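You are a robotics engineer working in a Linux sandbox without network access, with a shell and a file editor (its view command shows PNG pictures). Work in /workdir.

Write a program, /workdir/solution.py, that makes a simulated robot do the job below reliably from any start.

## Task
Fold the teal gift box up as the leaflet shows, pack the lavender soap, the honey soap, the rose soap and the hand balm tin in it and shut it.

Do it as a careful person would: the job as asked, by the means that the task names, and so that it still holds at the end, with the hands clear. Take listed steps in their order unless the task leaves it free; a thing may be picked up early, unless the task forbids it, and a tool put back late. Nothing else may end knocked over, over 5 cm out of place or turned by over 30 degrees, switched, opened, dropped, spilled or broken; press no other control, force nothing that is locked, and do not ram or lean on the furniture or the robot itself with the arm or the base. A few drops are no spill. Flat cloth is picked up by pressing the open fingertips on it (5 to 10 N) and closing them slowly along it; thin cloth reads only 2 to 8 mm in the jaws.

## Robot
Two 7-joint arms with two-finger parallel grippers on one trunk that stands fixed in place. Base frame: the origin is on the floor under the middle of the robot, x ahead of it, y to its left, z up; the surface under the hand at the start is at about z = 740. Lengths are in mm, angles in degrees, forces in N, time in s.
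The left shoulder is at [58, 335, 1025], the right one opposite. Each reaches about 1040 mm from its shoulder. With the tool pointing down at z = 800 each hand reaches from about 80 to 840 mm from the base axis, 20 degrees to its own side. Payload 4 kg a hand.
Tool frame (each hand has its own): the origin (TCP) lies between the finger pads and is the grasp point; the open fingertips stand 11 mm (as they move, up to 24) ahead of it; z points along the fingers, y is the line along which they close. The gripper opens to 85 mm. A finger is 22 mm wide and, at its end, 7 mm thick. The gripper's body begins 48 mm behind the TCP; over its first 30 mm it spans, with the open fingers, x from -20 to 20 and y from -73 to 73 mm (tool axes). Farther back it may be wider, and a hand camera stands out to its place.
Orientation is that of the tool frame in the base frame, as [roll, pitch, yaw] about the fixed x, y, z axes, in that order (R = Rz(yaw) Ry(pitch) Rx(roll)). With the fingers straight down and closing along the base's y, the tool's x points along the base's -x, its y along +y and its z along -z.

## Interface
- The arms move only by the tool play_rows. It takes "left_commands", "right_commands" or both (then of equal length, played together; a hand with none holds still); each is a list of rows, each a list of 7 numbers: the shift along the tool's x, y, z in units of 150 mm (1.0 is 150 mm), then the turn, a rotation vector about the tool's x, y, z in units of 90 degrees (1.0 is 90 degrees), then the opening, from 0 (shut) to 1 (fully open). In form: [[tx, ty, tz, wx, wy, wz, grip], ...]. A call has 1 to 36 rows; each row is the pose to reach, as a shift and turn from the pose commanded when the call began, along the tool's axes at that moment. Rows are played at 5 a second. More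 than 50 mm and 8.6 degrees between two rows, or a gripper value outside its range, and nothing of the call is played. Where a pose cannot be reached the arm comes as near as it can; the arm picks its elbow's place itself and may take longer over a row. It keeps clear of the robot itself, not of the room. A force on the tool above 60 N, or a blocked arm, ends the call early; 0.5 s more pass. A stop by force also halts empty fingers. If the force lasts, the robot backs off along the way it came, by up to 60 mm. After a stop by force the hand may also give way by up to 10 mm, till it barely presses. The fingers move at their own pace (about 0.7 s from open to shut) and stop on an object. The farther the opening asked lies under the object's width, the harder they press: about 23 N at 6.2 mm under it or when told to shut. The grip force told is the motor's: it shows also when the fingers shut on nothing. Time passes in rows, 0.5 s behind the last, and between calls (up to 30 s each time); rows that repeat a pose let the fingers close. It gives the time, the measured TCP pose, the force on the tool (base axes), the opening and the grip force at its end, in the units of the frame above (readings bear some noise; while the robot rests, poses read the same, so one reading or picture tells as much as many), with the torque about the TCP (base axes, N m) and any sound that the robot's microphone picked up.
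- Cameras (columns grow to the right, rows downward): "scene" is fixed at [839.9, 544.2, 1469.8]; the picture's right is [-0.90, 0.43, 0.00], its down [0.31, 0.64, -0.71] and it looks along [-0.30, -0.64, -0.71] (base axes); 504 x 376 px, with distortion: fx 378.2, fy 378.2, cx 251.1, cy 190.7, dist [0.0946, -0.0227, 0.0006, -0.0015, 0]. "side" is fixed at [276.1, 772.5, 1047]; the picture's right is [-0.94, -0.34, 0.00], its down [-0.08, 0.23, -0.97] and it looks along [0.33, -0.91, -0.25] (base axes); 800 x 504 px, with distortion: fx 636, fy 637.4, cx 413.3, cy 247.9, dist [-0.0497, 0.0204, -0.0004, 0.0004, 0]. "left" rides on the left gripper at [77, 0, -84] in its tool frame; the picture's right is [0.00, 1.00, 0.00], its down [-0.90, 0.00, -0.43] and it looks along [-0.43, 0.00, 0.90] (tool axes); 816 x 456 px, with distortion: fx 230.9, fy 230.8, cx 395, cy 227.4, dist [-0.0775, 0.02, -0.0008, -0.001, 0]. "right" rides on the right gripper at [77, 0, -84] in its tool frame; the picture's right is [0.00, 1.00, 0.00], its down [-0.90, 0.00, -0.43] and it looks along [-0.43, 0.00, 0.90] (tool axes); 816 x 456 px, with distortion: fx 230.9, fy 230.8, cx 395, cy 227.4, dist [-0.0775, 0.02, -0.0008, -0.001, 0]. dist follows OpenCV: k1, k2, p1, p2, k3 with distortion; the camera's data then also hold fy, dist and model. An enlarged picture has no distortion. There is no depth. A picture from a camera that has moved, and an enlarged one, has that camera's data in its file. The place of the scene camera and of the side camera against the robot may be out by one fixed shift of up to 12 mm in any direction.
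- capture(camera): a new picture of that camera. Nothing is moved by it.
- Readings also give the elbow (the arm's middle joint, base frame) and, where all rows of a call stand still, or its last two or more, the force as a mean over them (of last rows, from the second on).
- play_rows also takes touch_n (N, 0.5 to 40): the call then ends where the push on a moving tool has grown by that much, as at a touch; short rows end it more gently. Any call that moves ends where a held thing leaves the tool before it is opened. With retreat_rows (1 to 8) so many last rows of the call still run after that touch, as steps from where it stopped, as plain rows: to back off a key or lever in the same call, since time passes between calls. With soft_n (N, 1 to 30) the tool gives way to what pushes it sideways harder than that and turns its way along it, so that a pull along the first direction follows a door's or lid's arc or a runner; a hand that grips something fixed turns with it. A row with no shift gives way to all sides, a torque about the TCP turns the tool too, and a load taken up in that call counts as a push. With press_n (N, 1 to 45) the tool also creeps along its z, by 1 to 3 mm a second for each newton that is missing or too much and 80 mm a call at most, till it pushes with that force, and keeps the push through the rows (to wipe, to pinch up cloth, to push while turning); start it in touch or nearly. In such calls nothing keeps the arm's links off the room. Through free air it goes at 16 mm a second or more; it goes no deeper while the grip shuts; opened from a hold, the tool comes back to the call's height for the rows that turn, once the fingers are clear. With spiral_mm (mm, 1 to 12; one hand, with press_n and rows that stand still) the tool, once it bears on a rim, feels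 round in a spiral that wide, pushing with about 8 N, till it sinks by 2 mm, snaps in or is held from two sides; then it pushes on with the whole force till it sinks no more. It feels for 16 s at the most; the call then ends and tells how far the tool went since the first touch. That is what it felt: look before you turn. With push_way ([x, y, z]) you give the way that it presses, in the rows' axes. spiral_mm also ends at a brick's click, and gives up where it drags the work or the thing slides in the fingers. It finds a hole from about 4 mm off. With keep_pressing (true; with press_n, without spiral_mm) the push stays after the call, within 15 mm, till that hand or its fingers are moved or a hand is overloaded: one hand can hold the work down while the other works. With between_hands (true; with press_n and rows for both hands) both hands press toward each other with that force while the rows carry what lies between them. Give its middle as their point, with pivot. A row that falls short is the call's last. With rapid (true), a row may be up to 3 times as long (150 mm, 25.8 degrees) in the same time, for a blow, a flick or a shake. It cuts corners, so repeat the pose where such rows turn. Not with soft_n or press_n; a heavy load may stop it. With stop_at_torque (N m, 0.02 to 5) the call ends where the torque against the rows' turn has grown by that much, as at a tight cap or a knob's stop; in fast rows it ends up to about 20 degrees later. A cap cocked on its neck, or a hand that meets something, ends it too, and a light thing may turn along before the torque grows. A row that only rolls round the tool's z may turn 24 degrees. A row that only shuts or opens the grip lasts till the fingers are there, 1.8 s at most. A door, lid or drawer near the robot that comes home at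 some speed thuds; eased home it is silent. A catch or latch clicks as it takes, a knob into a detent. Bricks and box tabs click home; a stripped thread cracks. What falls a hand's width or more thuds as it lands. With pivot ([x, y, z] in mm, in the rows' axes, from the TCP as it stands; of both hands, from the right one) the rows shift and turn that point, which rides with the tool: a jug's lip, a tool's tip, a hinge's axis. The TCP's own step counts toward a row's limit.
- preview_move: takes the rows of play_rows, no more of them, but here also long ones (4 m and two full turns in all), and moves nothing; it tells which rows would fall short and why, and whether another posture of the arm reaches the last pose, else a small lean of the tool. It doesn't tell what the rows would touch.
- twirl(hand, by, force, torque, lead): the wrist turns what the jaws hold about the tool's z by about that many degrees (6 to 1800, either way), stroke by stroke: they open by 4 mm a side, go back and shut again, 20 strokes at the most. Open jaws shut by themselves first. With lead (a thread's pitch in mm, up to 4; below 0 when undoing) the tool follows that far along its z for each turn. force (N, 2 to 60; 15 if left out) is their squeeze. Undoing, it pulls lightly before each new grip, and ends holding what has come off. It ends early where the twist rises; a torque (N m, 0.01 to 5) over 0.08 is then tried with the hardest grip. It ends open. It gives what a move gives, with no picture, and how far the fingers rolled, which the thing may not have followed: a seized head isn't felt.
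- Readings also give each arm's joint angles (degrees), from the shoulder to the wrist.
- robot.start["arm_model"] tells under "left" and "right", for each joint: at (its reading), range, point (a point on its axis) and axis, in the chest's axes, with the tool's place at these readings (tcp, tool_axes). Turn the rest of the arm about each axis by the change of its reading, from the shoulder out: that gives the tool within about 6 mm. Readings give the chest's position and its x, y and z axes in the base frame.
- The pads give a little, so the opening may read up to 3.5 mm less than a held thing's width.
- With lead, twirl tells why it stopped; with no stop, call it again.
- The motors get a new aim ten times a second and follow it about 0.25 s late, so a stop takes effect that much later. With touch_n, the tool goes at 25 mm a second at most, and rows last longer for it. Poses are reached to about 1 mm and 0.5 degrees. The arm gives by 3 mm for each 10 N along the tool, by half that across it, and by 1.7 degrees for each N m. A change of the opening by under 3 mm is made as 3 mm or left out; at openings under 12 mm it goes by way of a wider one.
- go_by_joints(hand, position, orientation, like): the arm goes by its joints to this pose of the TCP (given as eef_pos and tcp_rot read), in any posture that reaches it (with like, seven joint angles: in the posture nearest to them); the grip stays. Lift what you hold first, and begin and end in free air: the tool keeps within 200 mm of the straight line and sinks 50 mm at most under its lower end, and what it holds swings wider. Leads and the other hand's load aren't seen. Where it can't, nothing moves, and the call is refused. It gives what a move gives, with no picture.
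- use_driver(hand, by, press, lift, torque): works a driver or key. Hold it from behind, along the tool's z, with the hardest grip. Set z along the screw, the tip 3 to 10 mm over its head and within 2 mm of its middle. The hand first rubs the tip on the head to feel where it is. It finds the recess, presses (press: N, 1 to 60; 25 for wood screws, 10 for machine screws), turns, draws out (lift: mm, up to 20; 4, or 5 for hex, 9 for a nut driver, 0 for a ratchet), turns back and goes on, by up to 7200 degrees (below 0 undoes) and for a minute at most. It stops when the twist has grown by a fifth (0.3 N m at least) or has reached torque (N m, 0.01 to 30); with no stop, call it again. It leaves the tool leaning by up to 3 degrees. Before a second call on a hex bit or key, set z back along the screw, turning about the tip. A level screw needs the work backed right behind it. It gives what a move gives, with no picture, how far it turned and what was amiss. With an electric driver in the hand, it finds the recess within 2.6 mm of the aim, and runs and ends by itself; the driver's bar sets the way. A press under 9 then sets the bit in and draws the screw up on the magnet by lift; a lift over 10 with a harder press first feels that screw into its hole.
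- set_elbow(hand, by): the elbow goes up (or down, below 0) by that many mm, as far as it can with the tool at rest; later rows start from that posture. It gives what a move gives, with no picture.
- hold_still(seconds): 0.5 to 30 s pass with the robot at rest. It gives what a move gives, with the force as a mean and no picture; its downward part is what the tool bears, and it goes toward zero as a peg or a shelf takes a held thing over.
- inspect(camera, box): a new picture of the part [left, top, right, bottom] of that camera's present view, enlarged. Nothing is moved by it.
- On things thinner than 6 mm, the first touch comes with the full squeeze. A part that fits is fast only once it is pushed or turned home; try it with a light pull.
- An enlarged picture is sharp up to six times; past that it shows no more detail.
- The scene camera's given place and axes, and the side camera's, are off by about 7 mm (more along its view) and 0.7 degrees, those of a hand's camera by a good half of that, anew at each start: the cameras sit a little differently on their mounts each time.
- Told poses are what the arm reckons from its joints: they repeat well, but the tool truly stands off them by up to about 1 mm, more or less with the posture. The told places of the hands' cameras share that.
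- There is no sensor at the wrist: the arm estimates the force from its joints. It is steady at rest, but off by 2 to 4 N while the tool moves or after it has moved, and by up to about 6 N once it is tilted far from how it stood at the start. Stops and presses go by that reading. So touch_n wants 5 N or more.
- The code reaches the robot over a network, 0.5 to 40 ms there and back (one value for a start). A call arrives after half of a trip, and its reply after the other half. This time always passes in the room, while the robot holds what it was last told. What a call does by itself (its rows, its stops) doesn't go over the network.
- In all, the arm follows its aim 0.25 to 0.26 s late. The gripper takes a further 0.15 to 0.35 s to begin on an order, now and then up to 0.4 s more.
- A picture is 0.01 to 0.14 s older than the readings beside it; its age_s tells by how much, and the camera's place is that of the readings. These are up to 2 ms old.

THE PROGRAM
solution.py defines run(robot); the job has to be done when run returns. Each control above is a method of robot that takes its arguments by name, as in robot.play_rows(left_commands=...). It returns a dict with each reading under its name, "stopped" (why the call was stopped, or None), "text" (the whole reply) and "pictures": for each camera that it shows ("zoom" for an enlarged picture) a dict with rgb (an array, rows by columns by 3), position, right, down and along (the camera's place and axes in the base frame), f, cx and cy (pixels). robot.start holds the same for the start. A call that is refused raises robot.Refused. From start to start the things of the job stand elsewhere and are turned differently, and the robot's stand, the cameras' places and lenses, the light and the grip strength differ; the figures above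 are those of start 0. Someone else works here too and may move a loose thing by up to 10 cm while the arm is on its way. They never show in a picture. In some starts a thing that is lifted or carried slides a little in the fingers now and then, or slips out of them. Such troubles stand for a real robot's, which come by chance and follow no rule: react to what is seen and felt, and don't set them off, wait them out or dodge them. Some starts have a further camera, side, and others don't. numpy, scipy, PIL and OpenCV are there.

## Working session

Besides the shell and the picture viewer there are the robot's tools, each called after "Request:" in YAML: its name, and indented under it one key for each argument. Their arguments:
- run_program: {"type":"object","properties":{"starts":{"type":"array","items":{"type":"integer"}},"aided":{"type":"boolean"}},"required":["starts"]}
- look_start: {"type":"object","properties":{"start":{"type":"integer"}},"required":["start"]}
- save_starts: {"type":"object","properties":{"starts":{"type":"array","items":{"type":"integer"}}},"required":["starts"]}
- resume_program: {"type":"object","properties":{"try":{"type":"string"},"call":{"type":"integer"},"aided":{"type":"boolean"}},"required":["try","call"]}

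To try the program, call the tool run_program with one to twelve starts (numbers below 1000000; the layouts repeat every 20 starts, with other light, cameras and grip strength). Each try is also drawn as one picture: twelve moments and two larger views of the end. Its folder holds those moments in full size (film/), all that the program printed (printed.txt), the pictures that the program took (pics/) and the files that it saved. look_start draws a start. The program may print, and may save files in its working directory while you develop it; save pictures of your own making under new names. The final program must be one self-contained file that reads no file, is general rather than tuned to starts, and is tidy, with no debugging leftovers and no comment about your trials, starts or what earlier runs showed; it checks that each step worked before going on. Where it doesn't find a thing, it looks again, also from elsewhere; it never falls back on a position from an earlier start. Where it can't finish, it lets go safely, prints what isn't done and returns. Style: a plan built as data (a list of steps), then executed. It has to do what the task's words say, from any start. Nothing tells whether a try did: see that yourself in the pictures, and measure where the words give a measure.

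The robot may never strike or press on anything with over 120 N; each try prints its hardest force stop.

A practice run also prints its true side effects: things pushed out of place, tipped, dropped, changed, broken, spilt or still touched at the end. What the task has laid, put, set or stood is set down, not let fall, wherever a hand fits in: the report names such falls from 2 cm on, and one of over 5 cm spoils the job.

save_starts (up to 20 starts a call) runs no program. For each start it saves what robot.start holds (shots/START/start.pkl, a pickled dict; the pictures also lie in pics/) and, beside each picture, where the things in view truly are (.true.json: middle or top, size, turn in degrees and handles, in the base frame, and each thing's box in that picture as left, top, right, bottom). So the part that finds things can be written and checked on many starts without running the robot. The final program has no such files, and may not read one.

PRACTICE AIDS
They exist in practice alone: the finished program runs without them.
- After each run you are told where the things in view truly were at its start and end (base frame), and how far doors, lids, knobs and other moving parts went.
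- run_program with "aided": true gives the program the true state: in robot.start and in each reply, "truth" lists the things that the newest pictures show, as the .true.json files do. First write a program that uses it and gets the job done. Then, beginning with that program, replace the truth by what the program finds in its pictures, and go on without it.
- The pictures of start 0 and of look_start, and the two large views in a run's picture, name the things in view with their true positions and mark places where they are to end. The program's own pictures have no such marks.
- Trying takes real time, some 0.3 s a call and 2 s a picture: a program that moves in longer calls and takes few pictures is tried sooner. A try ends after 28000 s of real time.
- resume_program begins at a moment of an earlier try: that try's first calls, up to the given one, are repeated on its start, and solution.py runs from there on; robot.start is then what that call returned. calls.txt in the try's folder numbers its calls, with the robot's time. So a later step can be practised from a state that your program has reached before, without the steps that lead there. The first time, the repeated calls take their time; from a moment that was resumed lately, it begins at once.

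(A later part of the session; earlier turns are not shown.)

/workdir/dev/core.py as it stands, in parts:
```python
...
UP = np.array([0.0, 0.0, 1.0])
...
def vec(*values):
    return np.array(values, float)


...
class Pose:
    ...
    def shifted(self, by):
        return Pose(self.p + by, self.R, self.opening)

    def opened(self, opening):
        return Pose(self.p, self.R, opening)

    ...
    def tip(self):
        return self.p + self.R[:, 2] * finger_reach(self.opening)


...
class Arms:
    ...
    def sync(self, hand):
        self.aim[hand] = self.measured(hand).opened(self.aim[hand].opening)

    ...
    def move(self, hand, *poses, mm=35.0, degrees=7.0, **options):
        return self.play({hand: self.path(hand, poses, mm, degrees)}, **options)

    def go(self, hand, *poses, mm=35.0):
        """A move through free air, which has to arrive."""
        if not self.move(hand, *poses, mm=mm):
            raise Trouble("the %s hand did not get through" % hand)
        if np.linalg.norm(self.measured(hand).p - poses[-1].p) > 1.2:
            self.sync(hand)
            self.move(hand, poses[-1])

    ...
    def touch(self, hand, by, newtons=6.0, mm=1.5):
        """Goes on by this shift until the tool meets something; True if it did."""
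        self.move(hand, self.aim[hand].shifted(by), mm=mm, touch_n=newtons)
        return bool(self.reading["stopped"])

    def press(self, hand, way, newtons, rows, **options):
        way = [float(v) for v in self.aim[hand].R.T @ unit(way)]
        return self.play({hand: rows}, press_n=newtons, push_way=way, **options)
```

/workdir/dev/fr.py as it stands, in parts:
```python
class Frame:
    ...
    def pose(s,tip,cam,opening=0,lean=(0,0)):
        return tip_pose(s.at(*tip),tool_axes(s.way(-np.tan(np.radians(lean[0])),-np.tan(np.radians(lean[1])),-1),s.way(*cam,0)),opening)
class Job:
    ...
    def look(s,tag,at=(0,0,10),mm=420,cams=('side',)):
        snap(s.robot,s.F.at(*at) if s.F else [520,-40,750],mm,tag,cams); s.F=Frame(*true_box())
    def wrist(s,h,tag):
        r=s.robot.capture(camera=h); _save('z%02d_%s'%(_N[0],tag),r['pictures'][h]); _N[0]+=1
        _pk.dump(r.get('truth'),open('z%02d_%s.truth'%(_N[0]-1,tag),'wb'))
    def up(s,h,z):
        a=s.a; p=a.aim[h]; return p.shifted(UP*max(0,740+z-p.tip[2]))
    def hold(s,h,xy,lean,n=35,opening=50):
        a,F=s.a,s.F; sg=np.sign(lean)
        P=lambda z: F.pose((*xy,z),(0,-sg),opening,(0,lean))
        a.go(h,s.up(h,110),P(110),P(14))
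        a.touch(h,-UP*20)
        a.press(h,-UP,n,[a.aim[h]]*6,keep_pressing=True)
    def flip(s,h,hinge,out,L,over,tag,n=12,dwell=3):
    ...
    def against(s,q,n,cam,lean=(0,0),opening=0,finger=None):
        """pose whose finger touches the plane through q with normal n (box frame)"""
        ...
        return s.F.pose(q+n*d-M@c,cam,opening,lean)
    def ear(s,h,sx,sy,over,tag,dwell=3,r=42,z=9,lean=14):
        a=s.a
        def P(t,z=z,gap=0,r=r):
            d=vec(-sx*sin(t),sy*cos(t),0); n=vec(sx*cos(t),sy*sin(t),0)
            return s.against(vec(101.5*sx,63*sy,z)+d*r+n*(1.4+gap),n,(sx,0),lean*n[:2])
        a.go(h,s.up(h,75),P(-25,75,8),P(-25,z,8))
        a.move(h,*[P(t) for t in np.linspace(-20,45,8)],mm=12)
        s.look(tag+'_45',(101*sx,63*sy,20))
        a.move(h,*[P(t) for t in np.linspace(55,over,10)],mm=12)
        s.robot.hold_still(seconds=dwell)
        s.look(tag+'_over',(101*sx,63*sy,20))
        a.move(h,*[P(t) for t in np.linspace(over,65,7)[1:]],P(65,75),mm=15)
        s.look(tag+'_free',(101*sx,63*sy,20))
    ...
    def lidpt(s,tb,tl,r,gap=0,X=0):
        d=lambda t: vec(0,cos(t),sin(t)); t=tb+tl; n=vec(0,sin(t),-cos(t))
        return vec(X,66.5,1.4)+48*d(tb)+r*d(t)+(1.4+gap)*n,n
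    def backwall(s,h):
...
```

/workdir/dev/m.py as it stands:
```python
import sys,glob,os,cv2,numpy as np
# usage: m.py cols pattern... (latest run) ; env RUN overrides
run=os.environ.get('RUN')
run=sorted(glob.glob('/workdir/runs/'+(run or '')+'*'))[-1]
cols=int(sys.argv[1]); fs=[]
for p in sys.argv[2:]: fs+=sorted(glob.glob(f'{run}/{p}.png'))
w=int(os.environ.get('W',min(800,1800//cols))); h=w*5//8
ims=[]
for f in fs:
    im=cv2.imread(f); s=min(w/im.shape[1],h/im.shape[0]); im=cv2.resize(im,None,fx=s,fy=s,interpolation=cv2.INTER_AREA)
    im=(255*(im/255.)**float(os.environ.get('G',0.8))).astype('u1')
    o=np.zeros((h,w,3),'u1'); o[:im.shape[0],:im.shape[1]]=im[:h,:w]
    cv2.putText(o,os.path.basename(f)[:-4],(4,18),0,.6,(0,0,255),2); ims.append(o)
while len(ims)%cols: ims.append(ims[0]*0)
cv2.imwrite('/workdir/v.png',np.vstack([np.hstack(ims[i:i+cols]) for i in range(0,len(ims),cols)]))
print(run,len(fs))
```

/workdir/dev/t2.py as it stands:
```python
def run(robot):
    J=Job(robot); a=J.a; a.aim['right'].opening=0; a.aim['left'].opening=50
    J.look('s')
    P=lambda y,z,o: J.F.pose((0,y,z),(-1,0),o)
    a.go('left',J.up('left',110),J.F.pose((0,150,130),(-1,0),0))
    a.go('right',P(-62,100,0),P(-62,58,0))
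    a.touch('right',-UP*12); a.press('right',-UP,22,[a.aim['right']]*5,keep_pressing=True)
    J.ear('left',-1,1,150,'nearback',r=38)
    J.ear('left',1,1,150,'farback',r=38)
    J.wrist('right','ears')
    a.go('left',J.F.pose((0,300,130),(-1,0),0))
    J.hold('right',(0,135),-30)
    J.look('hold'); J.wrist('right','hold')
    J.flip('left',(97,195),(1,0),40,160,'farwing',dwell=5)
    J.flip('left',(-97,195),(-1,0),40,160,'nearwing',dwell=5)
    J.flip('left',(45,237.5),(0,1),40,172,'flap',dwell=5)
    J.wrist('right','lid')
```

View /workdir/v.png

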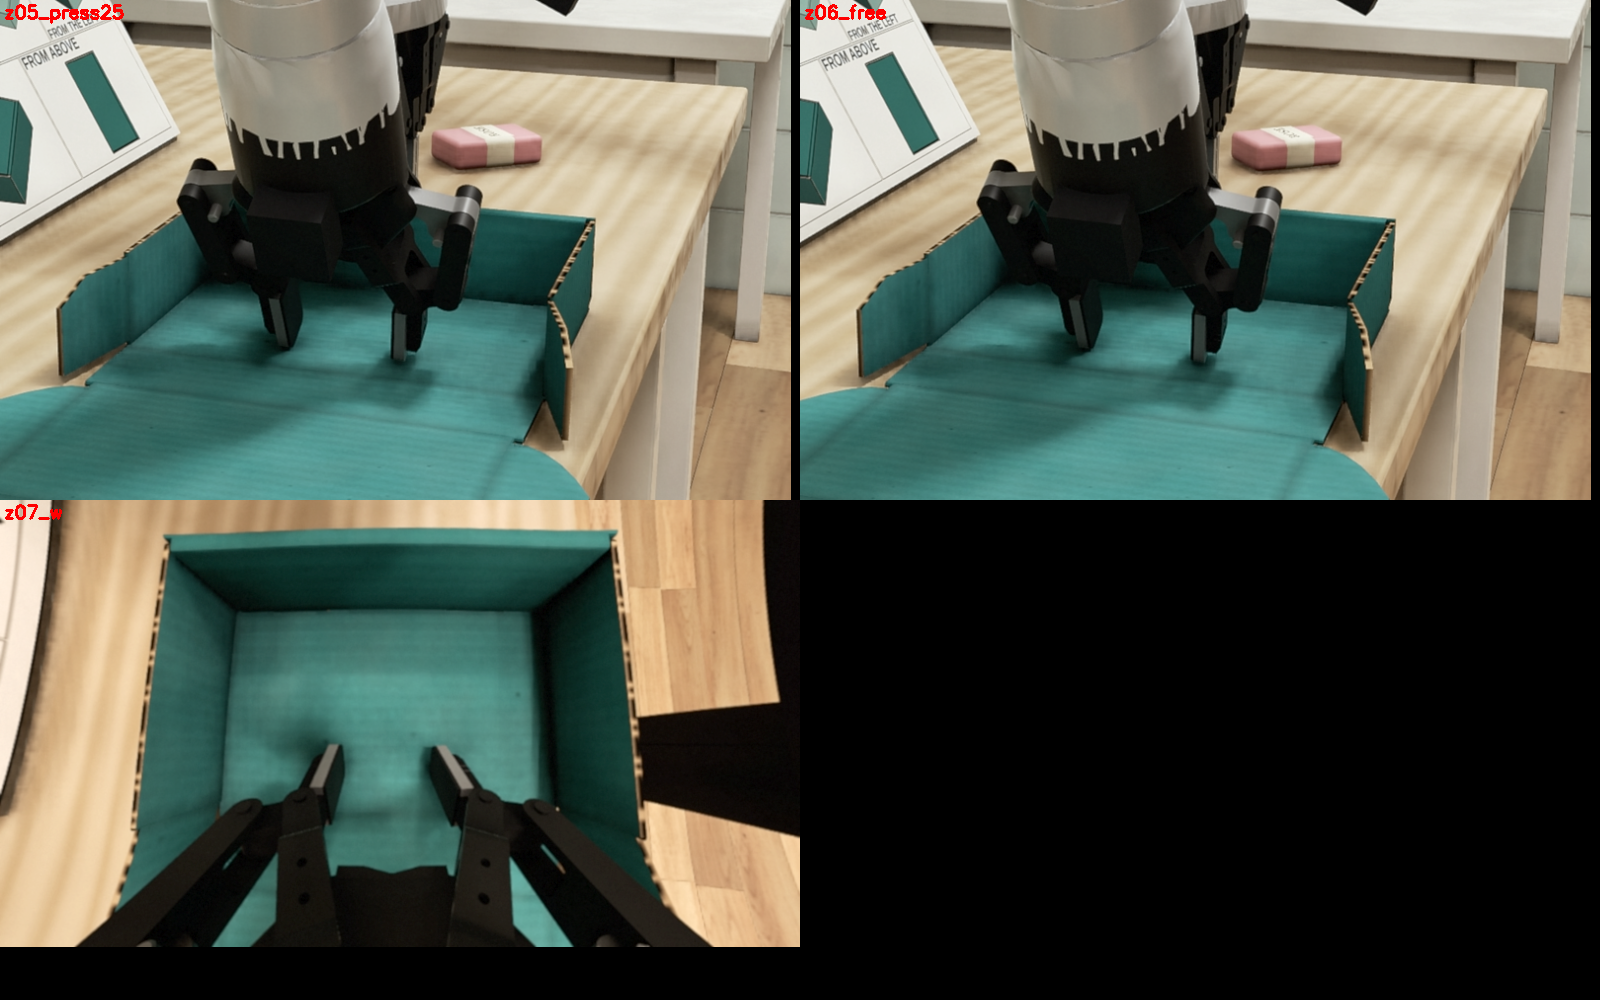

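```bash
cd /workdir && cat >> dev/fr.py <<'EOF'
    def release(s,h):
        a=s.a; o=a.aim[h].opening
        a.move(h,a.aim[h].shifted(UP*25).opened(o+10 if o>0 else 0),mm=8); a.sync(h)
EOF
sed -i "s/    a.go('left',J.up('left',110),J.F.pose((0,150,130),(-1,0),0))/    J.release('left'); a.go('left',J.up('left',110),J.F.pose((0,150,130),(-1,0),0)); J.look('s')/; s/    J.hold('right',(0,135),-30)/    J.release('right'); J.hold('right',(0,135),-30)/" dev/t2.py; cat dev/core.py dev/dbg.py dev/fr.py dev/t2.py > solution.py
```

```text
(no output)
```

Request:
resume_program:
  try: "020_start0"
  call: 121
  aided: true

```text
start 0: the program crashed; ended at 217 s after 17 calls; force stops 0; side effects: gift box roll is still touched; picture: runs/022_start0/film.png
truly, at the start (base frame, mm): teal gift box middle [562.0, -71.0, 741.0], turned 8.0 degrees; lavender soap middle [534.0, 323.0, 750.0], turned 78.0 degrees; teal gift box inside top [561.0, -69.0, 743.0], turned 8.0 degrees; honey soap middle [711.0, 193.0, 750.0], turned 38.0 degrees; rose soap middle [530.0, -406.0, 750.0], turned -140.0 degrees; hand balm tin middle [633.0, -309.0, 749.0], turned 16.0 degrees; teal gift box lid flap middle [525.0, 184.0, 741.0], turned to 0.0 degrees (shut 90.0, open 0.0); teal gift box lid middle [537.0, 104.0, 741.0], turned to -0.0 degrees (shut 90.0, open 0.0); teal gift box left lid wing middle [423.0, 90.0, 741.0], turned to 0.0 degrees (shut 90.0, open 0.0); teal gift box right lid wing middle [650.0, 123.0, 741.0], turned to 0.0 degrees (shut 90.0, open 0.0); teal gift box back wall middle [549.0, 19.0, 741.0], turned to -0.0 degrees (shut 90.0, open 0.0); teal gift box left back ear middle [425.0, 1.0, 741.0], turned to 0.0 degrees (shut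 90.0, open 0.0); teal gift box left front ear middle [450.0, -180.0, 741.0], turned to -0.0 degrees (shut 90.0, open 0.0); teal gift box right back ear middle [673.0, 36.0, 741.0], turned to 0.0 degrees (shut 90.0, open 0.0); teal gift box inner wall middle [582.0, -214.0, 741.0], turned to -0.0 degrees (shut 90.0, open 0.0); teal gift box wall top middle [578.0, -188.0, 741.0], turned to -0.0 degrees (shut 90.0, open 0.0)
truly, at the end (base frame, mm): teal gift box middle [511.0, -43.0, 741.0], turned 1.0 degrees; lavender soap middle [534.0, 323.0, 750.0], turned 78.0 degrees; teal gift box inside top [511.0, -41.0, 743.0], turned 1.0 degrees; honey soap middle [711.0, 193.0, 750.0], turned 38.0 degrees; rose soap middle [530.0, -406.0, 750.0], turned -140.0 degrees; hand balm tin middle [633.0, -309.0, 749.0], turned 16.0 degrees; teal gift box wall top middle [512.0, -105.0, 790.0], turned to 89.2 degrees (shut 90.0, open 0.0); teal gift box inner wall middle [512.0, -102.0, 766.0], turned to 89.9 degrees (shut 90.0, open 0.0); teal gift box front wall middle [512.0, -109.0, 766.0], turned to 90.5 degrees (shut 90.0, open 0.0); teal gift box right back ear middle [617.0, 49.0, 765.0], turned to -11.3 degrees (shut 90.0, open 0.0); teal gift box right front ear middle [585.0, -105.0, 766.0], turned to 90.2 degrees (shut 90.0, open 0.0); teal gift box left front ear middle [440.0, -107.0, 766.0], turned to 90.2 degrees (shut 90.0, open 0.0); teal gift box right side middle [613.0, -41.0, 766.0], turned to 89.2 degrees (shut 90.0, open 0.0); teal gift box left side middle [409.0, -44.0, 766.0], turned to 89.2 degrees (shut 90.0, open 0.0); teal gift box right lid wing middle [623.0, 138.0, 742.0], turned to 0.0 degrees (shut 90.0, open 0.0); teal gift box left back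 ear middle [435.0, 22.0, 766.0], turned to 83.8 degrees (shut 90.0, open 0.0)
truly, parts that move: teal gift box lid flap turns from 90 (shut) to 0 (open) degrees: 0 at the start, 0 to 0 on the way, 0 at the end; teal gift box lid turns from 90 (shut) to 0 (open) degrees: -0 at the start, -0.1 to -0 on the way, -0 at the end; teal gift box left lid wing turns from 90 (shut) to 0 (open) degrees: 0 at the start, 0 to 0 on the way, 0 at the end; teal gift box right lid wing turns from 90 (shut) to 0 (open) degrees: 0 at the start, 0 to 0 on the way, 0 at the end; teal gift box back wall turns from 90 (shut) to 0 (open) degrees: -0 at the start, -0 to 0.1 on the way, -0 at the end; teal gift box left back ear turns from 90 (shut) to 0 (open) degrees: 0 at the start, -18.6 to 146 on the way, 83.8 at the end; teal gift box left front ear turns from 90 (shut) to 0 (open) degrees: -0 at the start, -0 to 90.3 on the way, 90.2 at the end; teal gift box right back ear turns from 90 (shut) to 0 (open) degrees: 0 at the start, -11.3 to 0 on the way, -11.3 at the end
op': 89.2, 'front wall': 89.4, 'right side': 89.2, 'left back ear': -18.6, 'right back ear': -11.3, 'left front ear': 89.6} [513.0, -46.0, 741.0] 1.0 0
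  t=186.0 L[504.3 2.7 769.9] F[0.4 0.7 0.2] w60
  t=190.7 L[509.9 104.3 894.0] F[0.2 0.9 -1.6] w0
z01_s {'wall top': 89.2, 'front wall': 89.4, 'inner wall': 89.9, 'right front ear': 89.6, 'left front ear': 89.6, 'right back ear': -11.3, 'left back ear': -18.6} [511.0, -43.0, 741.0] 1.0 0
  t=192.0 R[512.7 -104.6 822.1] F[-0.8 -1.6 2.2] w0
  t=194.1 R[512.7 -104.9 815.4] F[-0.8 -2.0 2.9] w0 |touch
  t=195.6 R[512.6 -103.7 814.6] F[-4.6 -4.5 22.9] w0
  t=198.4 L[366.5 39.0 773.1] F[0.8 0.9 -0.7] w0 r[512.7 -103.6 814.6] F[-4.5 -4.5 22.7] w0
  t=200.7 L[419.0 60.8 772.9] F[-2.3 0.6 -0.1] w0 r[512.7 -103.6 814.6] F[-4.4 -4.6 22.9] w0
z02_nearback_45 {'left back ear': 40.3, 'wall top': 89.2, 'inner wall': 89.9, 'front wall': 90.5, 'right front ear': 90.3, 'left front ear': 90.3, 'left side': 89.2} [511.0, -43.0, 741.0] 1.0 0
  t=204.0 L[447.1 -3.9 773.1] F[0.3 -0.1 0.7] w0 r[512.7 -103.6 814.6] F[-4.3 -4.5 22.8] w0
z03_nearback_over {'left back ear': 146.0, 'wall top': 89.2, 'inner wall': 89.9, 'front wall': 90.5, 'left side': 89.2, 'right front ear': 90.3, 'left front ear': 90.3, 'right side': 89.2} [511.0, -43.0, 741.0] 1.0 0
  t=210.3 L[433.4 54.8 838.7] F[-0.5 0.8 0.6] w0 r[512.8 -103.6 814.6] F[-4.1 -4.4 22.6] w0
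z04_nearback_free {'wall top': 89.2, 'inner wall': 89.9, 'front wall': 90.5, 'left back ear': 83.8, 'right front ear': 90.3, 'left front ear': 90.3, 'left side': 89.2, 'right side': 89.2} [511.0, -43.0, 741.0] 1.0 0
  t=217.1 L[649.6 45.5 838.9] F[0.1 0.2 0.1] w0 r[512.9 -103.5 814.6] F[-3.9 -4.2 22.4] w0 | left hand out of reach, approached as far as the arm can: row 31 (row 31: joint 4 at its end (1 is at the shoulder); short by 4.0 mm and 2.0 degrees)
Traceback (most recent call last):
  File "solution.py", line 376, in run
    J.ear('left',1,1,150,'farback',r=38)
    ~~~~~^^^^^^^^^^^^^^^^^^^^^^^^^^^^^^^
  File "solution.py", line 274, in ear
    a.go(h,s.up(h,75),P(-25,75,8),P(-25,z,8))
    ~~~~^^^^^^^^^^^^^^^^^^^^^^^^^^^^^^^^^^^^^
  File "solution.py", line 159, in go
    raise Trouble("the %s hand did not get through" % hand)
<run_path>.Trouble: the left hand did not get through
```

```bash
cd /workdir; head -46 runs/022_start0/printed.txt | cut -c1-260 | sed "s/'\(inner wall\|wall top\|front wall\|left front ear\|right front ear\)': [0-9.]*,\? \?//g"; python3 dev/m.py 4 'z0[2-9]*' 'z1*' 'z2*'
```

```text
z00_s {'left side': 89.2, 'right side': 89.2, 'left back ear': -18.6, 'right back ear': -11.3, } [513.0, -46.0, 741.0] 1.0 0
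  t=186.0 L[504.3 2.7 769.9] F[0.4 0.7 0.2] w60
  t=190.7 L[509.9 104.3 894.0] F[0.2 0.9 -1.6] w0
z01_s {'right back ear': -11.3, 'left back ear': -18.6} [511.0, -43.0, 741.0] 1.0 0
  t=192.0 R[512.7 -104.6 822.1] F[-0.8 -1.6 2.2] w0
  t=194.1 R[512.7 -104.9 815.4] F[-0.8 -2.0 2.9] w0 |touch
  t=195.6 R[512.6 -103.7 814.6] F[-4.6 -4.5 22.9] w0
  t=198.4 L[366.5 39.0 773.1] F[0.8 0.9 -0.7] w0 r[512.7 -103.6 814.6] F[-4.5 -4.5 22.7] w0
  t=200.7 L[419.0 60.8 772.9] F[-2.3 0.6 -0.1] w0 r[512.7 -103.6 814.6] F[-4.4 -4.6 22.9] w0
z02_nearback_45 {'left back ear': 40.3, 'left side': 89.2} [511.0, -43.0, 741.0] 1.0 0
  t=204.0 L[447.1 -3.9 773.1] F[0.3 -0.1 0.7] w0 r[512.7 -103.6 814.6] F[-4.3 -4.5 22.8] w0
z03_nearback_over {'left back ear': 146.0, 'left side': 89.2, 'right side': 89.2} [511.0, -43.0, 741.0] 1.0 0
  t=210.3 L[433.4 54.8 838.7] F[-0.5 0.8 0.6] w0 r[512.8 -103.6 814.6] F[-4.1 -4.4 22.6] w0
z04_nearback_free {'left back ear': 83.8, 'left side': 89.2, 'right side': 89.2} [511.0, -43.0, 741.0] 1.0 0
  t=217.1 L[649.6 45.5 838.9] F[0.1 0.2 0.1] w0 r[512.9 -103.5 814.6] F[-3.9 -4.2 22.4] w0 | left hand out of reach, approached as far as the arm can: row 31 (row 31: joint 4 at its end (1 is at the shoulder); short by 4.0 mm and 2.0 degrees)
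Traceback (most recent call last):
  File "solution.py", line 376, in run
    J.ear('left',1,1,150,'farback',r=38)
    ~~~~~^^^^^^^^^^^^^^^^^^^^^^^^^^^^^^^
  File "solution.py", line 274, in ear
    a.go(h,s.up(h,75),P(-25,75,8),P(-25,z,8))
    ~~~~^^^^^^^^^^^^^^^^^^^^^^^^^^^^^^^^^^^^^
  File "solution.py", line 159, in go
    raise Trouble("the %s hand did not get through" % hand)
<run_path>.Trouble: the left hand did not get through
/workdir/runs/022_start0 3
```

View /workdir/v.png

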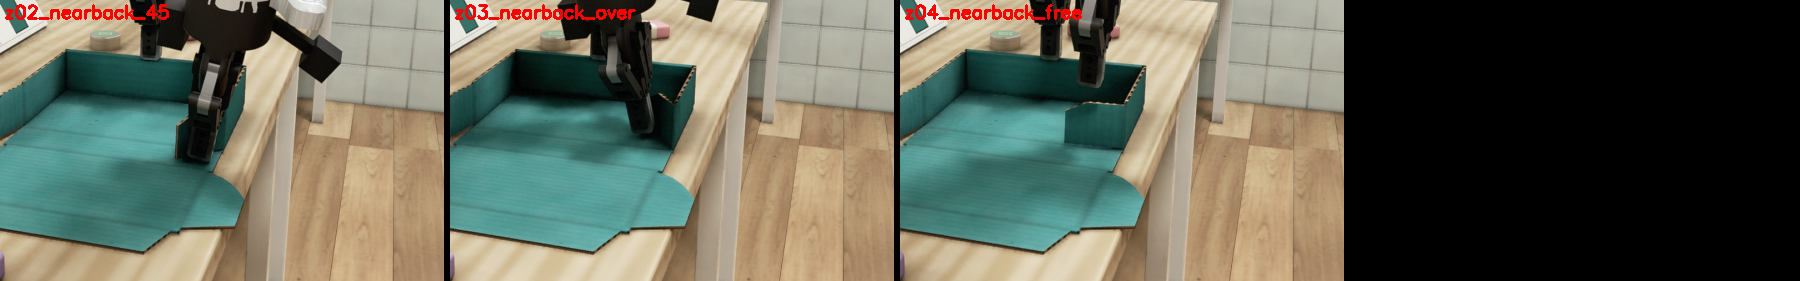

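```bash
cd /workdir && grep -n "210.3" runs/022_start0/calls.txt; sed -i "s/def ear(s,h,sx,sy,over,tag,dwell=3,r=42,z=9,lean=14):/def ear(s,h,sx,sy,over,tag,dwell=3,r=42,z=9,lean=14,cam=None):/; s/,n,(sx,0),lean\*n\[:2\])/,n,cam or (sx,0),lean*n[:2])/" dev/fr.py
cat > dev/t2.py <<'EOF'
def run(robot):
    J=Job(robot); a=J.a; a.aim['right'].opening=0; a.aim['left'].opening=0
    J.look('s')
    J.ear('left',1,1,150,'farback',r=36,lean=0,cam=(-1,0))
    J.wrist('right','ears')
    a.go('left',J.F.pose((0,300,130),(-1,0),0))
    J.release('right'); J.hold('right',(0,135),-30)
    J.look('hold'); J.wrist('right','hold')
    J.flip('left',(-97,195),(-1,0),40,160,'nearwing',dwell=5)
    J.flip('left',(45,237.5),(0,1),40,172,'flap',dwell=5)
    J.flip('left',(97,195),(1,0),40,160,'farwing',dwell=5)
    J.wrist('right','lid')
EOF
cat dev/core.py dev/dbg.py dev/fr.py dev/t2.py > solution.py
cat > dev/p.sh <<'EOF'
#!/bin/bash
# print latest run, dropping named hinges: p.sh 'regex' [head lines]
r=$(ls -d /workdir/runs/${RUN}* | tail -1)
cut -c1-330 $r/printed.txt | sed -E "s/'($1)': -?[0-9.]*,? ?//g" | head -${2:-200}
EOF
chmod +x dev/p.sh
```

```text
136:136 210.3 s play_rows
137:137 210.3 s inspect
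```

Request:
resume_program:
  try: "022_start0"
  call: 136
  aided: true

```text
start 0: the program ran to its end; ended at 314 s after 52 calls; force stops 0; side effects: gift box lid is still touched; picture: runs/023_start0/film.png
truly, at the start (base frame, mm): teal gift box middle [562.0, -71.0, 741.0], turned 8.0 degrees; lavender soap middle [534.0, 323.0, 750.0], turned 78.0 degrees; teal gift box inside top [561.0, -69.0, 743.0], turned 8.0 degrees; honey soap middle [711.0, 193.0, 750.0], turned 38.0 degrees; rose soap middle [530.0, -406.0, 750.0], turned -140.0 degrees; hand balm tin middle [633.0, -309.0, 749.0], turned 16.0 degrees; teal gift box lid flap middle [525.0, 184.0, 741.0], turned to 0.0 degrees (shut 90.0, open 0.0); teal gift box lid middle [537.0, 104.0, 741.0], turned to -0.0 degrees (shut 90.0, open 0.0); teal gift box left lid wing middle [423.0, 90.0, 741.0], turned to 0.0 degrees (shut 90.0, open 0.0); teal gift box right lid wing middle [650.0, 123.0, 741.0], turned to 0.0 degrees (shut 90.0, open 0.0); teal gift box back wall middle [549.0, 19.0, 741.0], turned to -0.0 degrees (shut 90.0, open 0.0); teal gift box left back ear middle [425.0, 1.0, 741.0], turned to 0.0 degrees (shut 90.0, open 0.0); teal gift box left front ear middle [450.0, -180.0, 741.0], turned to -0.0 degrees (shut 90.0, open 0.0); teal gift box right back ear middle [673.0, 36.0, 741.0], turned to 0.0 degrees (shut 90.0, open 0.0); teal gift box inner wall middle [582.0, -214.0, 741.0], turned to -0.0 degrees (shut 90.0, open 0.0); teal gift box wall top middle [578.0, -188.0, 741.0], turned to -0.0 degrees (shut 90.0, open 0.0)
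truly, at the end (base frame, mm): teal gift box middle [517.0, -40.0, 742.0], turned 0.0 degrees; lavender soap middle [534.0, 323.0, 750.0], turned 78.0 degrees; teal gift box inside top [517.0, -39.0, 743.0], turned 0.0 degrees; honey soap middle [711.0, 193.0, 750.0], turned 38.0 degrees; rose soap middle [530.0, -406.0, 750.0], turned -140.0 degrees; hand balm tin middle [633.0, -309.0, 749.0], turned 16.0 degrees; teal gift box back wall middle [517.0, 51.0, 741.0], turned to -0.1 degrees (shut 90.0, open 0.0); teal gift box lid middle [516.0, 136.0, 741.0], turned to 0.1 degrees (shut 90.0, open 0.0); teal gift box right lid wing middle [611.0, 140.0, 759.0], turned to 98.1 degrees (shut 90.0, open 0.0); teal gift box left back ear middle [442.0, 25.0, 766.0], turned to 83.7 degrees (shut 90.0, open 0.0); teal gift box right back ear middle [591.0, 27.0, 765.0], turned to 82.5 degrees (shut 90.0, open 0.0); teal gift box left lid wing middle [420.0, 138.0, 759.0], turned to 94.1 degrees (shut 90.0, open 0.0); teal gift box lid flap middle [516.0, 194.0, 761.0], turned to 100.2 degrees (shut 90.0, open 0.0); teal gift box left side middle [415.0, -41.0, 766.0], turned to 89.2 degrees (shut 90.0, open 0.0); teal gift box right side middle [618.0, -40.0, 766.0], turned to 90.9 degrees (shut 90.0, open 0.0); teal gift box inner wall middle [518.0, -100.0, 766.0], turned to 89.9 degrees (shut 90.0, open 0.0)
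truly, parts that move: teal gift box lid flap turns from 90 (shut) to 0 (open) degrees: 0 at the start, 0 to 171.2 on the way, 100.2 at the end; teal gift box lid turns from 90 (shut) to 0 (open) degrees: -0 at the start, -0.1 to 0.1 on the way, 0.1 at the end; teal gift box left lid wing turns from 90 (shut) to 0 (open) degrees: 0 at the start, 0 to 161.5 on the way, 94.1 at the end; teal gift box right lid wing turns from 90 (shut) to 0 (open) degrees: 0 at the start, 0 to 167.5 on the way, 98.1 at the end; teal gift box back wall turns from 90 (shut) to 0 (open) degrees: -0 at the start, -0.1 to 0.1 on the way, -0.1 at the end; teal gift box left back ear turns from 90 (shut) to 0 (open) degrees: 0 at the start, -18.6 to 146 on the way, 83.7 at the end; teal gift box left front ear turns from 90 (shut) to 0 (open) degrees: -0 at the start, -0 to 90.3 on the way, 89.6 at the end; teal gift box right back ear turns from 90 (shut) to 0 (open) degrees: 0 at the start, -11.3 to 145.5 on the way, 82.5 at the end
 F[0.5 -0.1 -1.4] w0 r[514.5 84.1 765.2] F[-2.7 -6.6 33.6] w54
  t=268.9 L[562.0 254.5 770.9] F[1.2 0.0 -1.5] w0 r[514.5 84.1 765.2] F[-2.8 -6.5 33.8] w54
  t=271.2 L[561.9 255.0 763.9] F[-0.1 0.0 0.5] w0 r[514.5 84.1 765.2] F[-2.7 -6.3 33.6] w54 |touch
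  t=276.1 L[561.8 235.7 792.4] F[-0.5 9.2 1.7] w0 r[514.5 84.1 765.2] F[-2.7 -6.4 33.8] w54
z10_flap_lift {'lid flap': 43.4, 'left back ear': 83.7, 'right back ear': 82.5, 'left lid wing': 94.1, 'left side': 89.2, 'right side': 90.9, 'inner wall': 89.9} [517.0, -41.0, 742.0] 0.0 0
  t=277.0 L[561.9 228.6 798.3] F[-1.9 8.5 4.2] w0 r[514.5 84.1 765.2] F[-2.7 -6.3 33.6] w54
  t=281.1 L[561.7 169.2 774.1] F[-0.1 -0.6 3.8] w0 r[514.5 84.1 765.2] F[-2.7 -6.2 33.7] w54
z11_flap_over {'lid flap': 171.2, 'left back ear': 83.7, 'right back ear': 82.5, 'left lid wing': 94.1, 'left side': 89.2, 'right side': 90.9, 'inner wall': 89.9} [517.0, -41.0, 742.0] 0.0 0
  t=289.2 L[561.4 215.2 829.2] F[0.7 -0.4 -1.2] w0 r[514.5 84.1 765.2] F[-2.7 -6.3 33.9] w54
z12_flap_free {'lid flap': 100.2, 'left back ear': 83.7, 'right back ear': 82.5, 'left lid wing': 94.1, 'left side': 89.2, 'right side': 90.9, 'inner wall': 89.9} [517.0, -41.0, 742.0] 0.0 0
  t=293.1 L[671.3 145.0 772.3] F[1.1 1.6 -0.9] w0 r[514.5 84.1 765.2] F[-2.8 -6.3 33.8] w54
  t=294.0 L[672.0 154.3 771.1] F[1.3 -0.6 -0.5] w0 r[514.5 84.1 765.2] F[-2.7 -6.3 33.7] w54
  t=296.3 L[672.3 154.2 763.9] F[0.9 1.2 2.3] w0 r[514.5 84.1 765.2] F[-2.6 -6.1 33.7] w54 |touch
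  t=301.2 L[647.1 155.3 796.9] F[7.9 1.1 4.2] w0 r[513.6 84.8 765.2] F[-3.3 -5.8 33.7] w54
z13_farwing_lift {'right lid wing': 56.7, 'left back ear': 83.7, 'right back ear': 82.5, 'left lid wing': 94.1, 'lid flap': 100.2, 'left side': 89.2, 'right side': 90.9, 'inner wall': 89.9} [517.0, -40.0, 742.0] 0.0 0
  t=302.2 L[639.3 154.7 798.5] F[5.8 2.3 1.4] w0 r[513.6 84.8 765.2] F[-3.1 -5.6 33.2] w54
  t=305.7 L[592.4 154.3 774.2] F[3.1 1.2 1.4] w0 r[513.6 84.9 765.2] F[-3.1 -5.5 33.2] w54
z14_farwing_over {'right lid wing': 167.5, 'lid flap': 100.2, 'left back ear': 83.7, 'right back ear': 82.5, 'left lid wing': 94.1, 'left side': 89.2, 'right side': 90.9, 'inner wall': 89.9} [517.0, -40.0, 742.0] 0.0 0
  t=313.5 L[635.5 154.6 824.1] F[-1.1 0.4 -0.7] w0 r[513.6 84.9 765.2] F[-3.1 -5.5 33.2] w54
z15_farwing_free {'right lid wing': 98.1, 'left back ear': 83.7, 'right back ear': 82.5, 'left lid wing': 94.1, 'lid flap': 100.2, 'left side': 89.2, 'right side': 90.9, 'inner wall': 89.9} [517.0, -40.0, 742.0] 0.0 0
```

```bash
cd /workdir; dev/p.sh 'inner wall|wall top|front wall|.{4,5} front ear|.{4,5} side' 44; python3 dev/m.py 4 'z0[2-9]*' 'z1*' 'z2*'
```

```text
z00_s {'left back ear': 83.8, } [511.0, -43.0, 741.0] 1.0 0
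  t=212.8 L[649.1 44.9 773.6] F[-0.1 1.2 0.2] w0 r[512.9 -103.6 814.9] F[-4.1 -4.4 22.8] w0
  t=214.9 L[599.0 59.8 773.5] F[2.4 -0.5 0.4] w0 r[513.0 -103.6 814.9] F[-4.0 -4.3 22.4] w0
z01_farback_45 {'right back ear': 41.0, } [511.0, -43.0, 741.0] 1.0 0
  t=217.5 L[577.8 -1.4 772.6] F[-0.6 1.1 0.0] w0 r[513.0 -103.6 814.9] F[-4.0 -4.0 22.4] w0
z02_farback_over {'right back ear': 145.5, 'left back ear': 83.8} [511.0, -43.0, 741.0] 1.0 0
  t=223.7 L[585.4 53.4 839.1] F[-0.5 1.8 -1.1] w0 r[513.1 -103.6 814.9] F[-3.7 -4.1 22.3] w0
z03_farback_free {'right back ear': 82.6, } [511.0, -43.0, 741.0] 1.0 0
  t=225.8 L[505.0 256.3 894.2] F[1.3 1.1 0.4] w0 r[513.1 -103.5 814.9] F[-3.7 -4.3 22.5] w0
  t=227.2 R[512.6 -104.6 829.4] F[-0.8 -1.8 -0.4] w0
  t=232.3 R[508.4 81.8 771.4] F[-0.5 -1.8 1.0] w50
  t=234.4 R[508.8 81.8 766.7] F[-0.2 -3.1 2.2] w50 |touch
  t=236.1 R[510.3 82.1 765.5] F[-6.0 -10.7 35.7] w54
z05_hold {'right back ear': 82.6, 'left back ear': 83.7, } [511.0, -42.0, 742.0] 1.0 0
  t=238.8 L[352.1 150.1 771.0] F[0.7 1.4 -0.2] w0 r[510.4 82.1 765.5] F[-5.7 -10.5 35.6] w54
  t=241.1 L[352.0 149.5 762.5] F[1.9 1.5 1.9] w0 r[510.4 82.1 765.5] F[-5.6 -10.6 35.7] w54
  t=246.0 L[380.4 152.9 790.4] F[-8.9 4.3 3.0] w0 r[514.6 83.9 765.3] F[-2.4 -6.6 33.6] w53
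z07_nearwing_lift {'left lid wing': 45.6, 'left back ear': 83.7, 'right back ear': 82.5, } [517.0, -41.0, 742.0] 0.0 0
  t=246.9 L[388.0 151.5 795.2] F[-4.5 3.4 2.0] w0 r[514.6 83.9 765.3] F[-2.6 -6.6 33.8] w53
  t=250.7 L[442.0 151.4 778.2] F[-1.5 0.9 0.9] w0 r[514.6 84.0 765.2] F[-2.6 -6.5 33.6] w53
z08_nearwing_over {'left lid wing': 161.1, 'left back ear': 83.7, 'right back ear': 82.5, } [517.0, -41.0, 742.0] 0.0 0
  t=258.5 L[399.4 152.5 829.0] F[1.2 0.7 -1.1] w0 r[514.6 84.0 765.2] F[-2.6 -6.4 33.6] w54
z09_nearwing_free {'left lid wing': 94.1, 'left back ear': 83.7, 'right back ear': 82.5, } [517.0, -41.0, 742.0] 0.0 0
  t=266.2 L[549.8 242.4 855.6] F[-0.3 0.7 2.3] w0 r[514.5 84.1 765.2] F[-2.7 -6.4 33.6] w54
  t=268.2 L[567.8 251.9 772.9] F[0.5 -0.1 -1.4] w0 r[514.5 84.1 765.2] F[-2.7 -6.6 33.6] w54
  t=268.9 L[562.0 254.5 770.9] F[1.2 0.0 -1.5] w0 r[514.5 84.1 765.2] F[-2.8 -6.5 33.8] w54
  t=271.2 L[561.9 255.0 763.9] F[-0.1 0.0 0.5] w0 r[514.5 84.1 765.2] F[-2.7 -6.3 33.6] w54 |touch
  t=276.1 L[561.8 235.7 792.4] F[-0.5 9.2 1.7] w0 r[514.5 84.1 765.2] F[-2.7 -6.4 33.8] w54
z10_flap_lift {'lid flap': 43.4, 'left back ear': 83.7, 'right back ear': 82.5, 'left lid wing': 94.1, } [517.0, -41.0, 742.0] 0.0 0
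  t=277.0 L[561.9 228.6 798.3] F[-1.9 8.5 4.2] w0 r[514.5 84.1 765.2] F[-2.7 -6.3 33.6] w54
  t=281.1 L[561.7 169.2 774.1] F[-0.1 -0.6 3.8] w0 r[514.5 84.1 765.2] F[-2.7 -6.2 33.7] w54
z11_flap_over {'lid flap': 171.2, 'left back ear': 83.7, 'right back ear': 82.5, 'left lid wing': 94.1, } [517.0, -41.0, 742.0] 0.0 0
  t=289.2 L[561.4 215.2 829.2] F[0.7 -0.4 -1.2] w0 r[514.5 84.1 765.2] F[-2.7 -6.3 33.9] w54
z12_flap_free {'lid flap': 100.2, 'left back ear': 83.7, 'right back ear': 82.5, 'left lid wing': 94.1, } [517.0, -41.0, 742.0] 0.0 0
  t=293.1 L[671.3 145.0 772.3] F[1.1 1.6 -0.9] w0 r[514.5 84.1 765.2] F[-2.8 -6.3 33.8] w54
  t=294.0 L[672.0 154.3 771.1] F[1.3 -0.6 -0.5] w0 r[514.5 84.1 765.2] F[-2.7 -6.3 33.7] w54
  t=296.3 L[672.3 154.2 763.9] F[0.9 1.2 2.3] w0 r[514.5 84.1 765.2] F[-2.6 -6.1 33.7] w54 |touch
  t=301.2 L[647.1 155.3 796.9] F[7.9 1.1 4.2] w0 r[513.6 84.8 765.2] F[-3.3 -5.8 33.7] w54
z13_farwing_lift {'right lid wing': 56.7, 'left back ear': 83.7, 'right back ear': 82.5, 'left lid wing': 94.1, 'lid flap': 100.2, } [517.0, -40.0, 742.0] 0.0 0
  t=302.2 L[639.3 154.7 798.5] F[5.8 2.3 1.4] w0 r[513.6 84.8 765.2] F[-3.1 -5.6 33.2] w54
  t=305.7 L[592.4 154.3 774.2] F[3.1 1.2 1.4] w0 r[513.6 84.9 765.2] F[-3.1 -5.5 33.2] w54
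z14_farwing_over {'right lid wing': 167.5, 'lid flap': 100.2, 'left back ear': 83.7, 'right back ear': 82.5, 'left lid wing': 94.1, } [517.0, -40.0, 742.0] 0.0 0
  t=313.5 L[635.5 154.6 824.1] F[-1.1 0.4 -0.7] w0 r[513.6 84.9 765.2] F[-3.1 -5.5 33.2] w54
z15_farwing_free {'right lid wing': 98.1, 'left back ear': 83.7, 'right back ear': 82.5, 'left lid wing': 94.1, 'lid flap': 100.2, } [517.0, -40.0, 742.0] 0.0 0
/workdir/runs/023_start0 15
```

View /workdir/v.png

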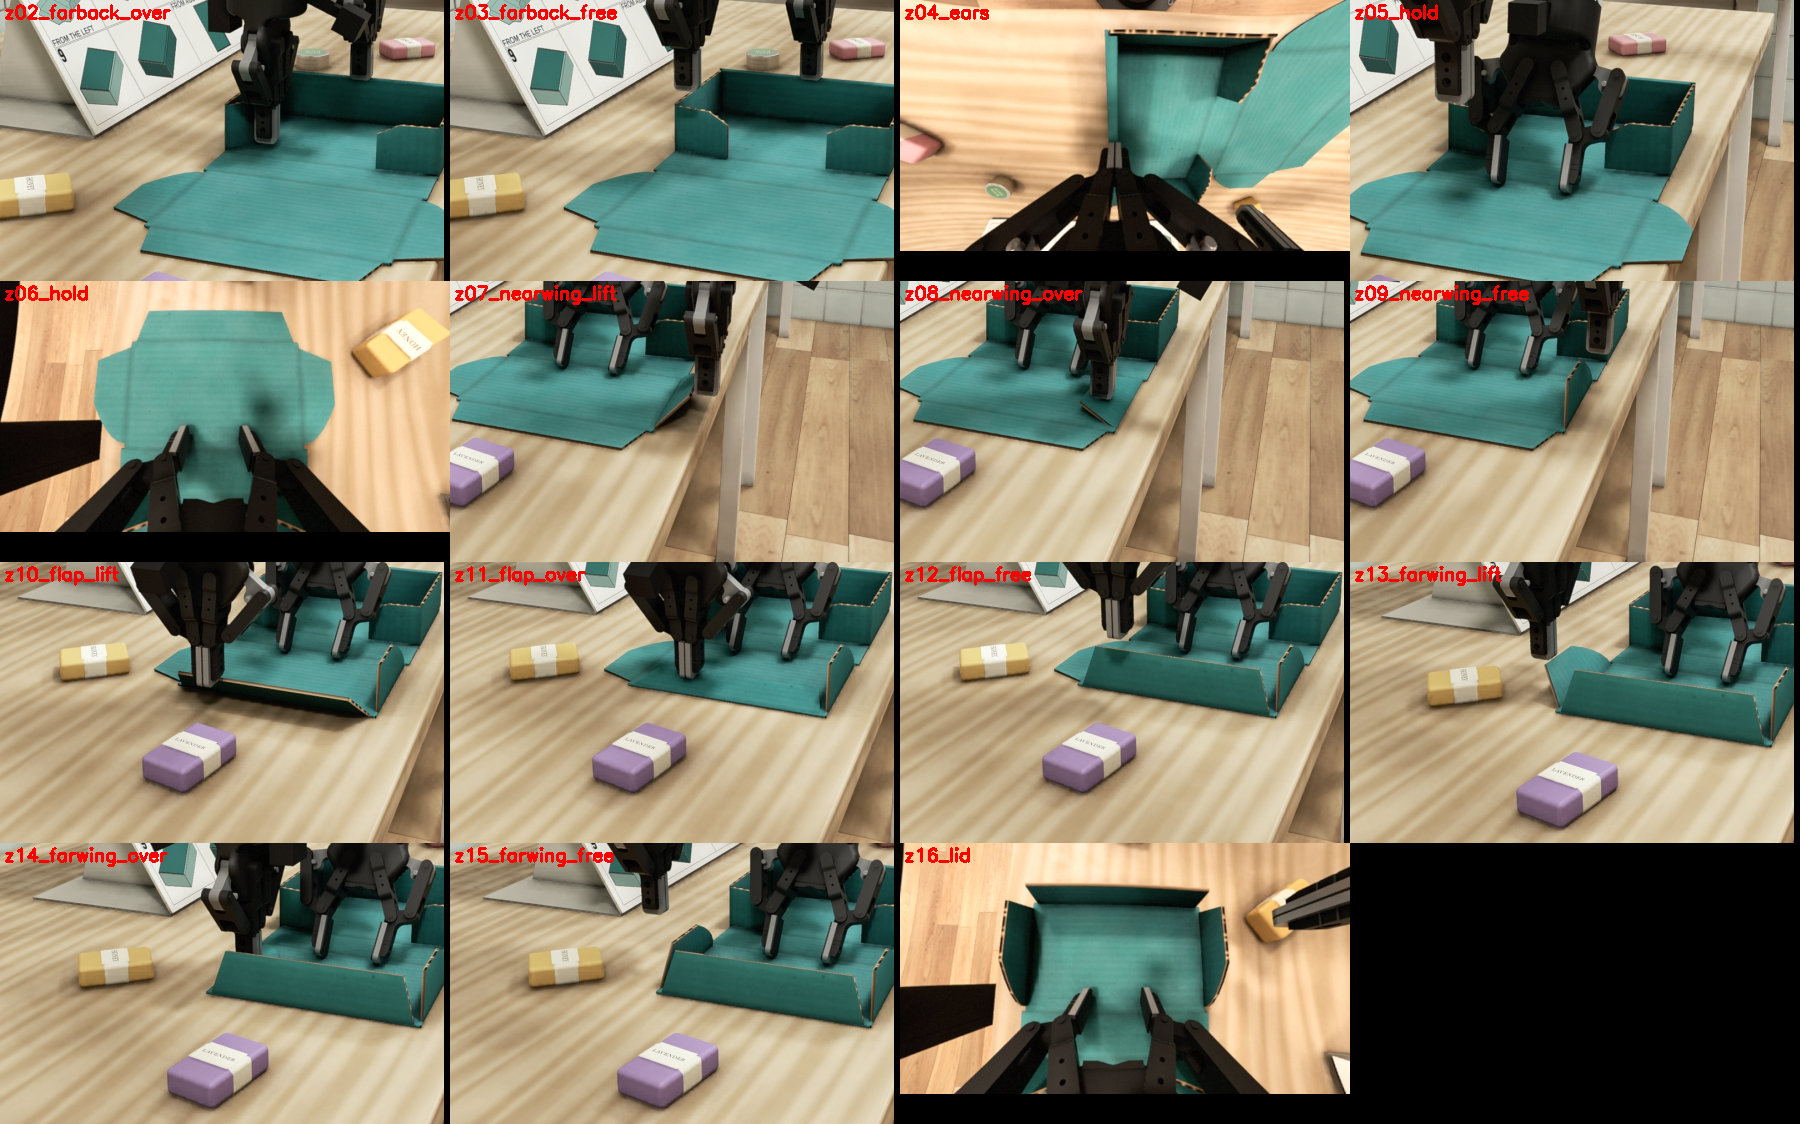

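```bash
cd /workdir && tail -3 runs/023_start0/calls.txt; cat >> dev/fr.py <<'EOF'
    def hold2(s,h,tip,lean,n,cam=(-1,0)):
        a=s.a; P=lambda dz: s.F.pose(vec(*tip)+UP*dz,cam,0,lean)
        a.go(h,s.up(h,110),P(110-tip[2]),P(10))
        a.touch(h,-UP*16); a.press(h,-UP,n,[a.aim[h]]*5,keep_pressing=True)
    def shut(s,h,g):
        a=s.a; C=(0,0,60)
        def R(tb,tl,gap=0,r=90):
            q,n=s.lidpt(tb,tl,r,gap)
            return s.against(q,n,(0,-1),(0,np.interp(tb+tl,[50,90,150],[50,25,10])))
        p=R(40,0,15)
        a.go(h,p)
        a.move(h,*[R(t,8) for t in np.arange(40,88.1,4)],mm=12)
        a.move(h,*[R(88,t) for t in np.arange(12,45.1,4)],mm=12)
        s.look('shut45',C)
        s.release(g); a.go(g,s.up(g,80),s.F.pose((0,-200,120),(-1,0)))
        s.look('away',C)
        for lo,hi in((45,65),(65,75),(75,85),(85,93)):
            a.move(h,*[R(88,t) for t in np.arange(lo+2,hi+.1,2)],mm=12)
            s.look('shut%d'%hi,C)
        a.press(h,-UP,10,[a.aim[h]]*8)
        s.look('pressed',C)
        s.robot.hold_still(seconds=5)
        a.move(h,a.aim[h].shifted(UP*15),mm=2)
        s.look('let',C)
        a.move(h,a.aim[h].shifted(UP*100),mm=10)
        s.robot.hold_still(seconds=5)
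        s.look('free',C)
EOF
cat > dev/t2.py <<'EOF'
def run(robot):
    J=Job(robot); a=J.a; a.aim['right'].opening=50; a.aim['left'].opening=0
    J.look('s')
    a.go('left',J.up('left',100),J.F.pose((0,280,120),(-1,0),0))
    J.release('right'); J.hold2('right',(0,0,3),(0,-15),22)
    J.look('hold')
    J.backwall('left')
    J.release('right'); J.hold2('right',(0,-61,51),(0,-15),22)
    J.look('hold')
    J.shut('left','right')
EOF
cat dev/core.py dev/dbg.py dev/fr.py dev/t2.py > solution.py
```

```text
186 313.5 s play_rows
187 313.5 s inspect
188 313.6 s capture
```

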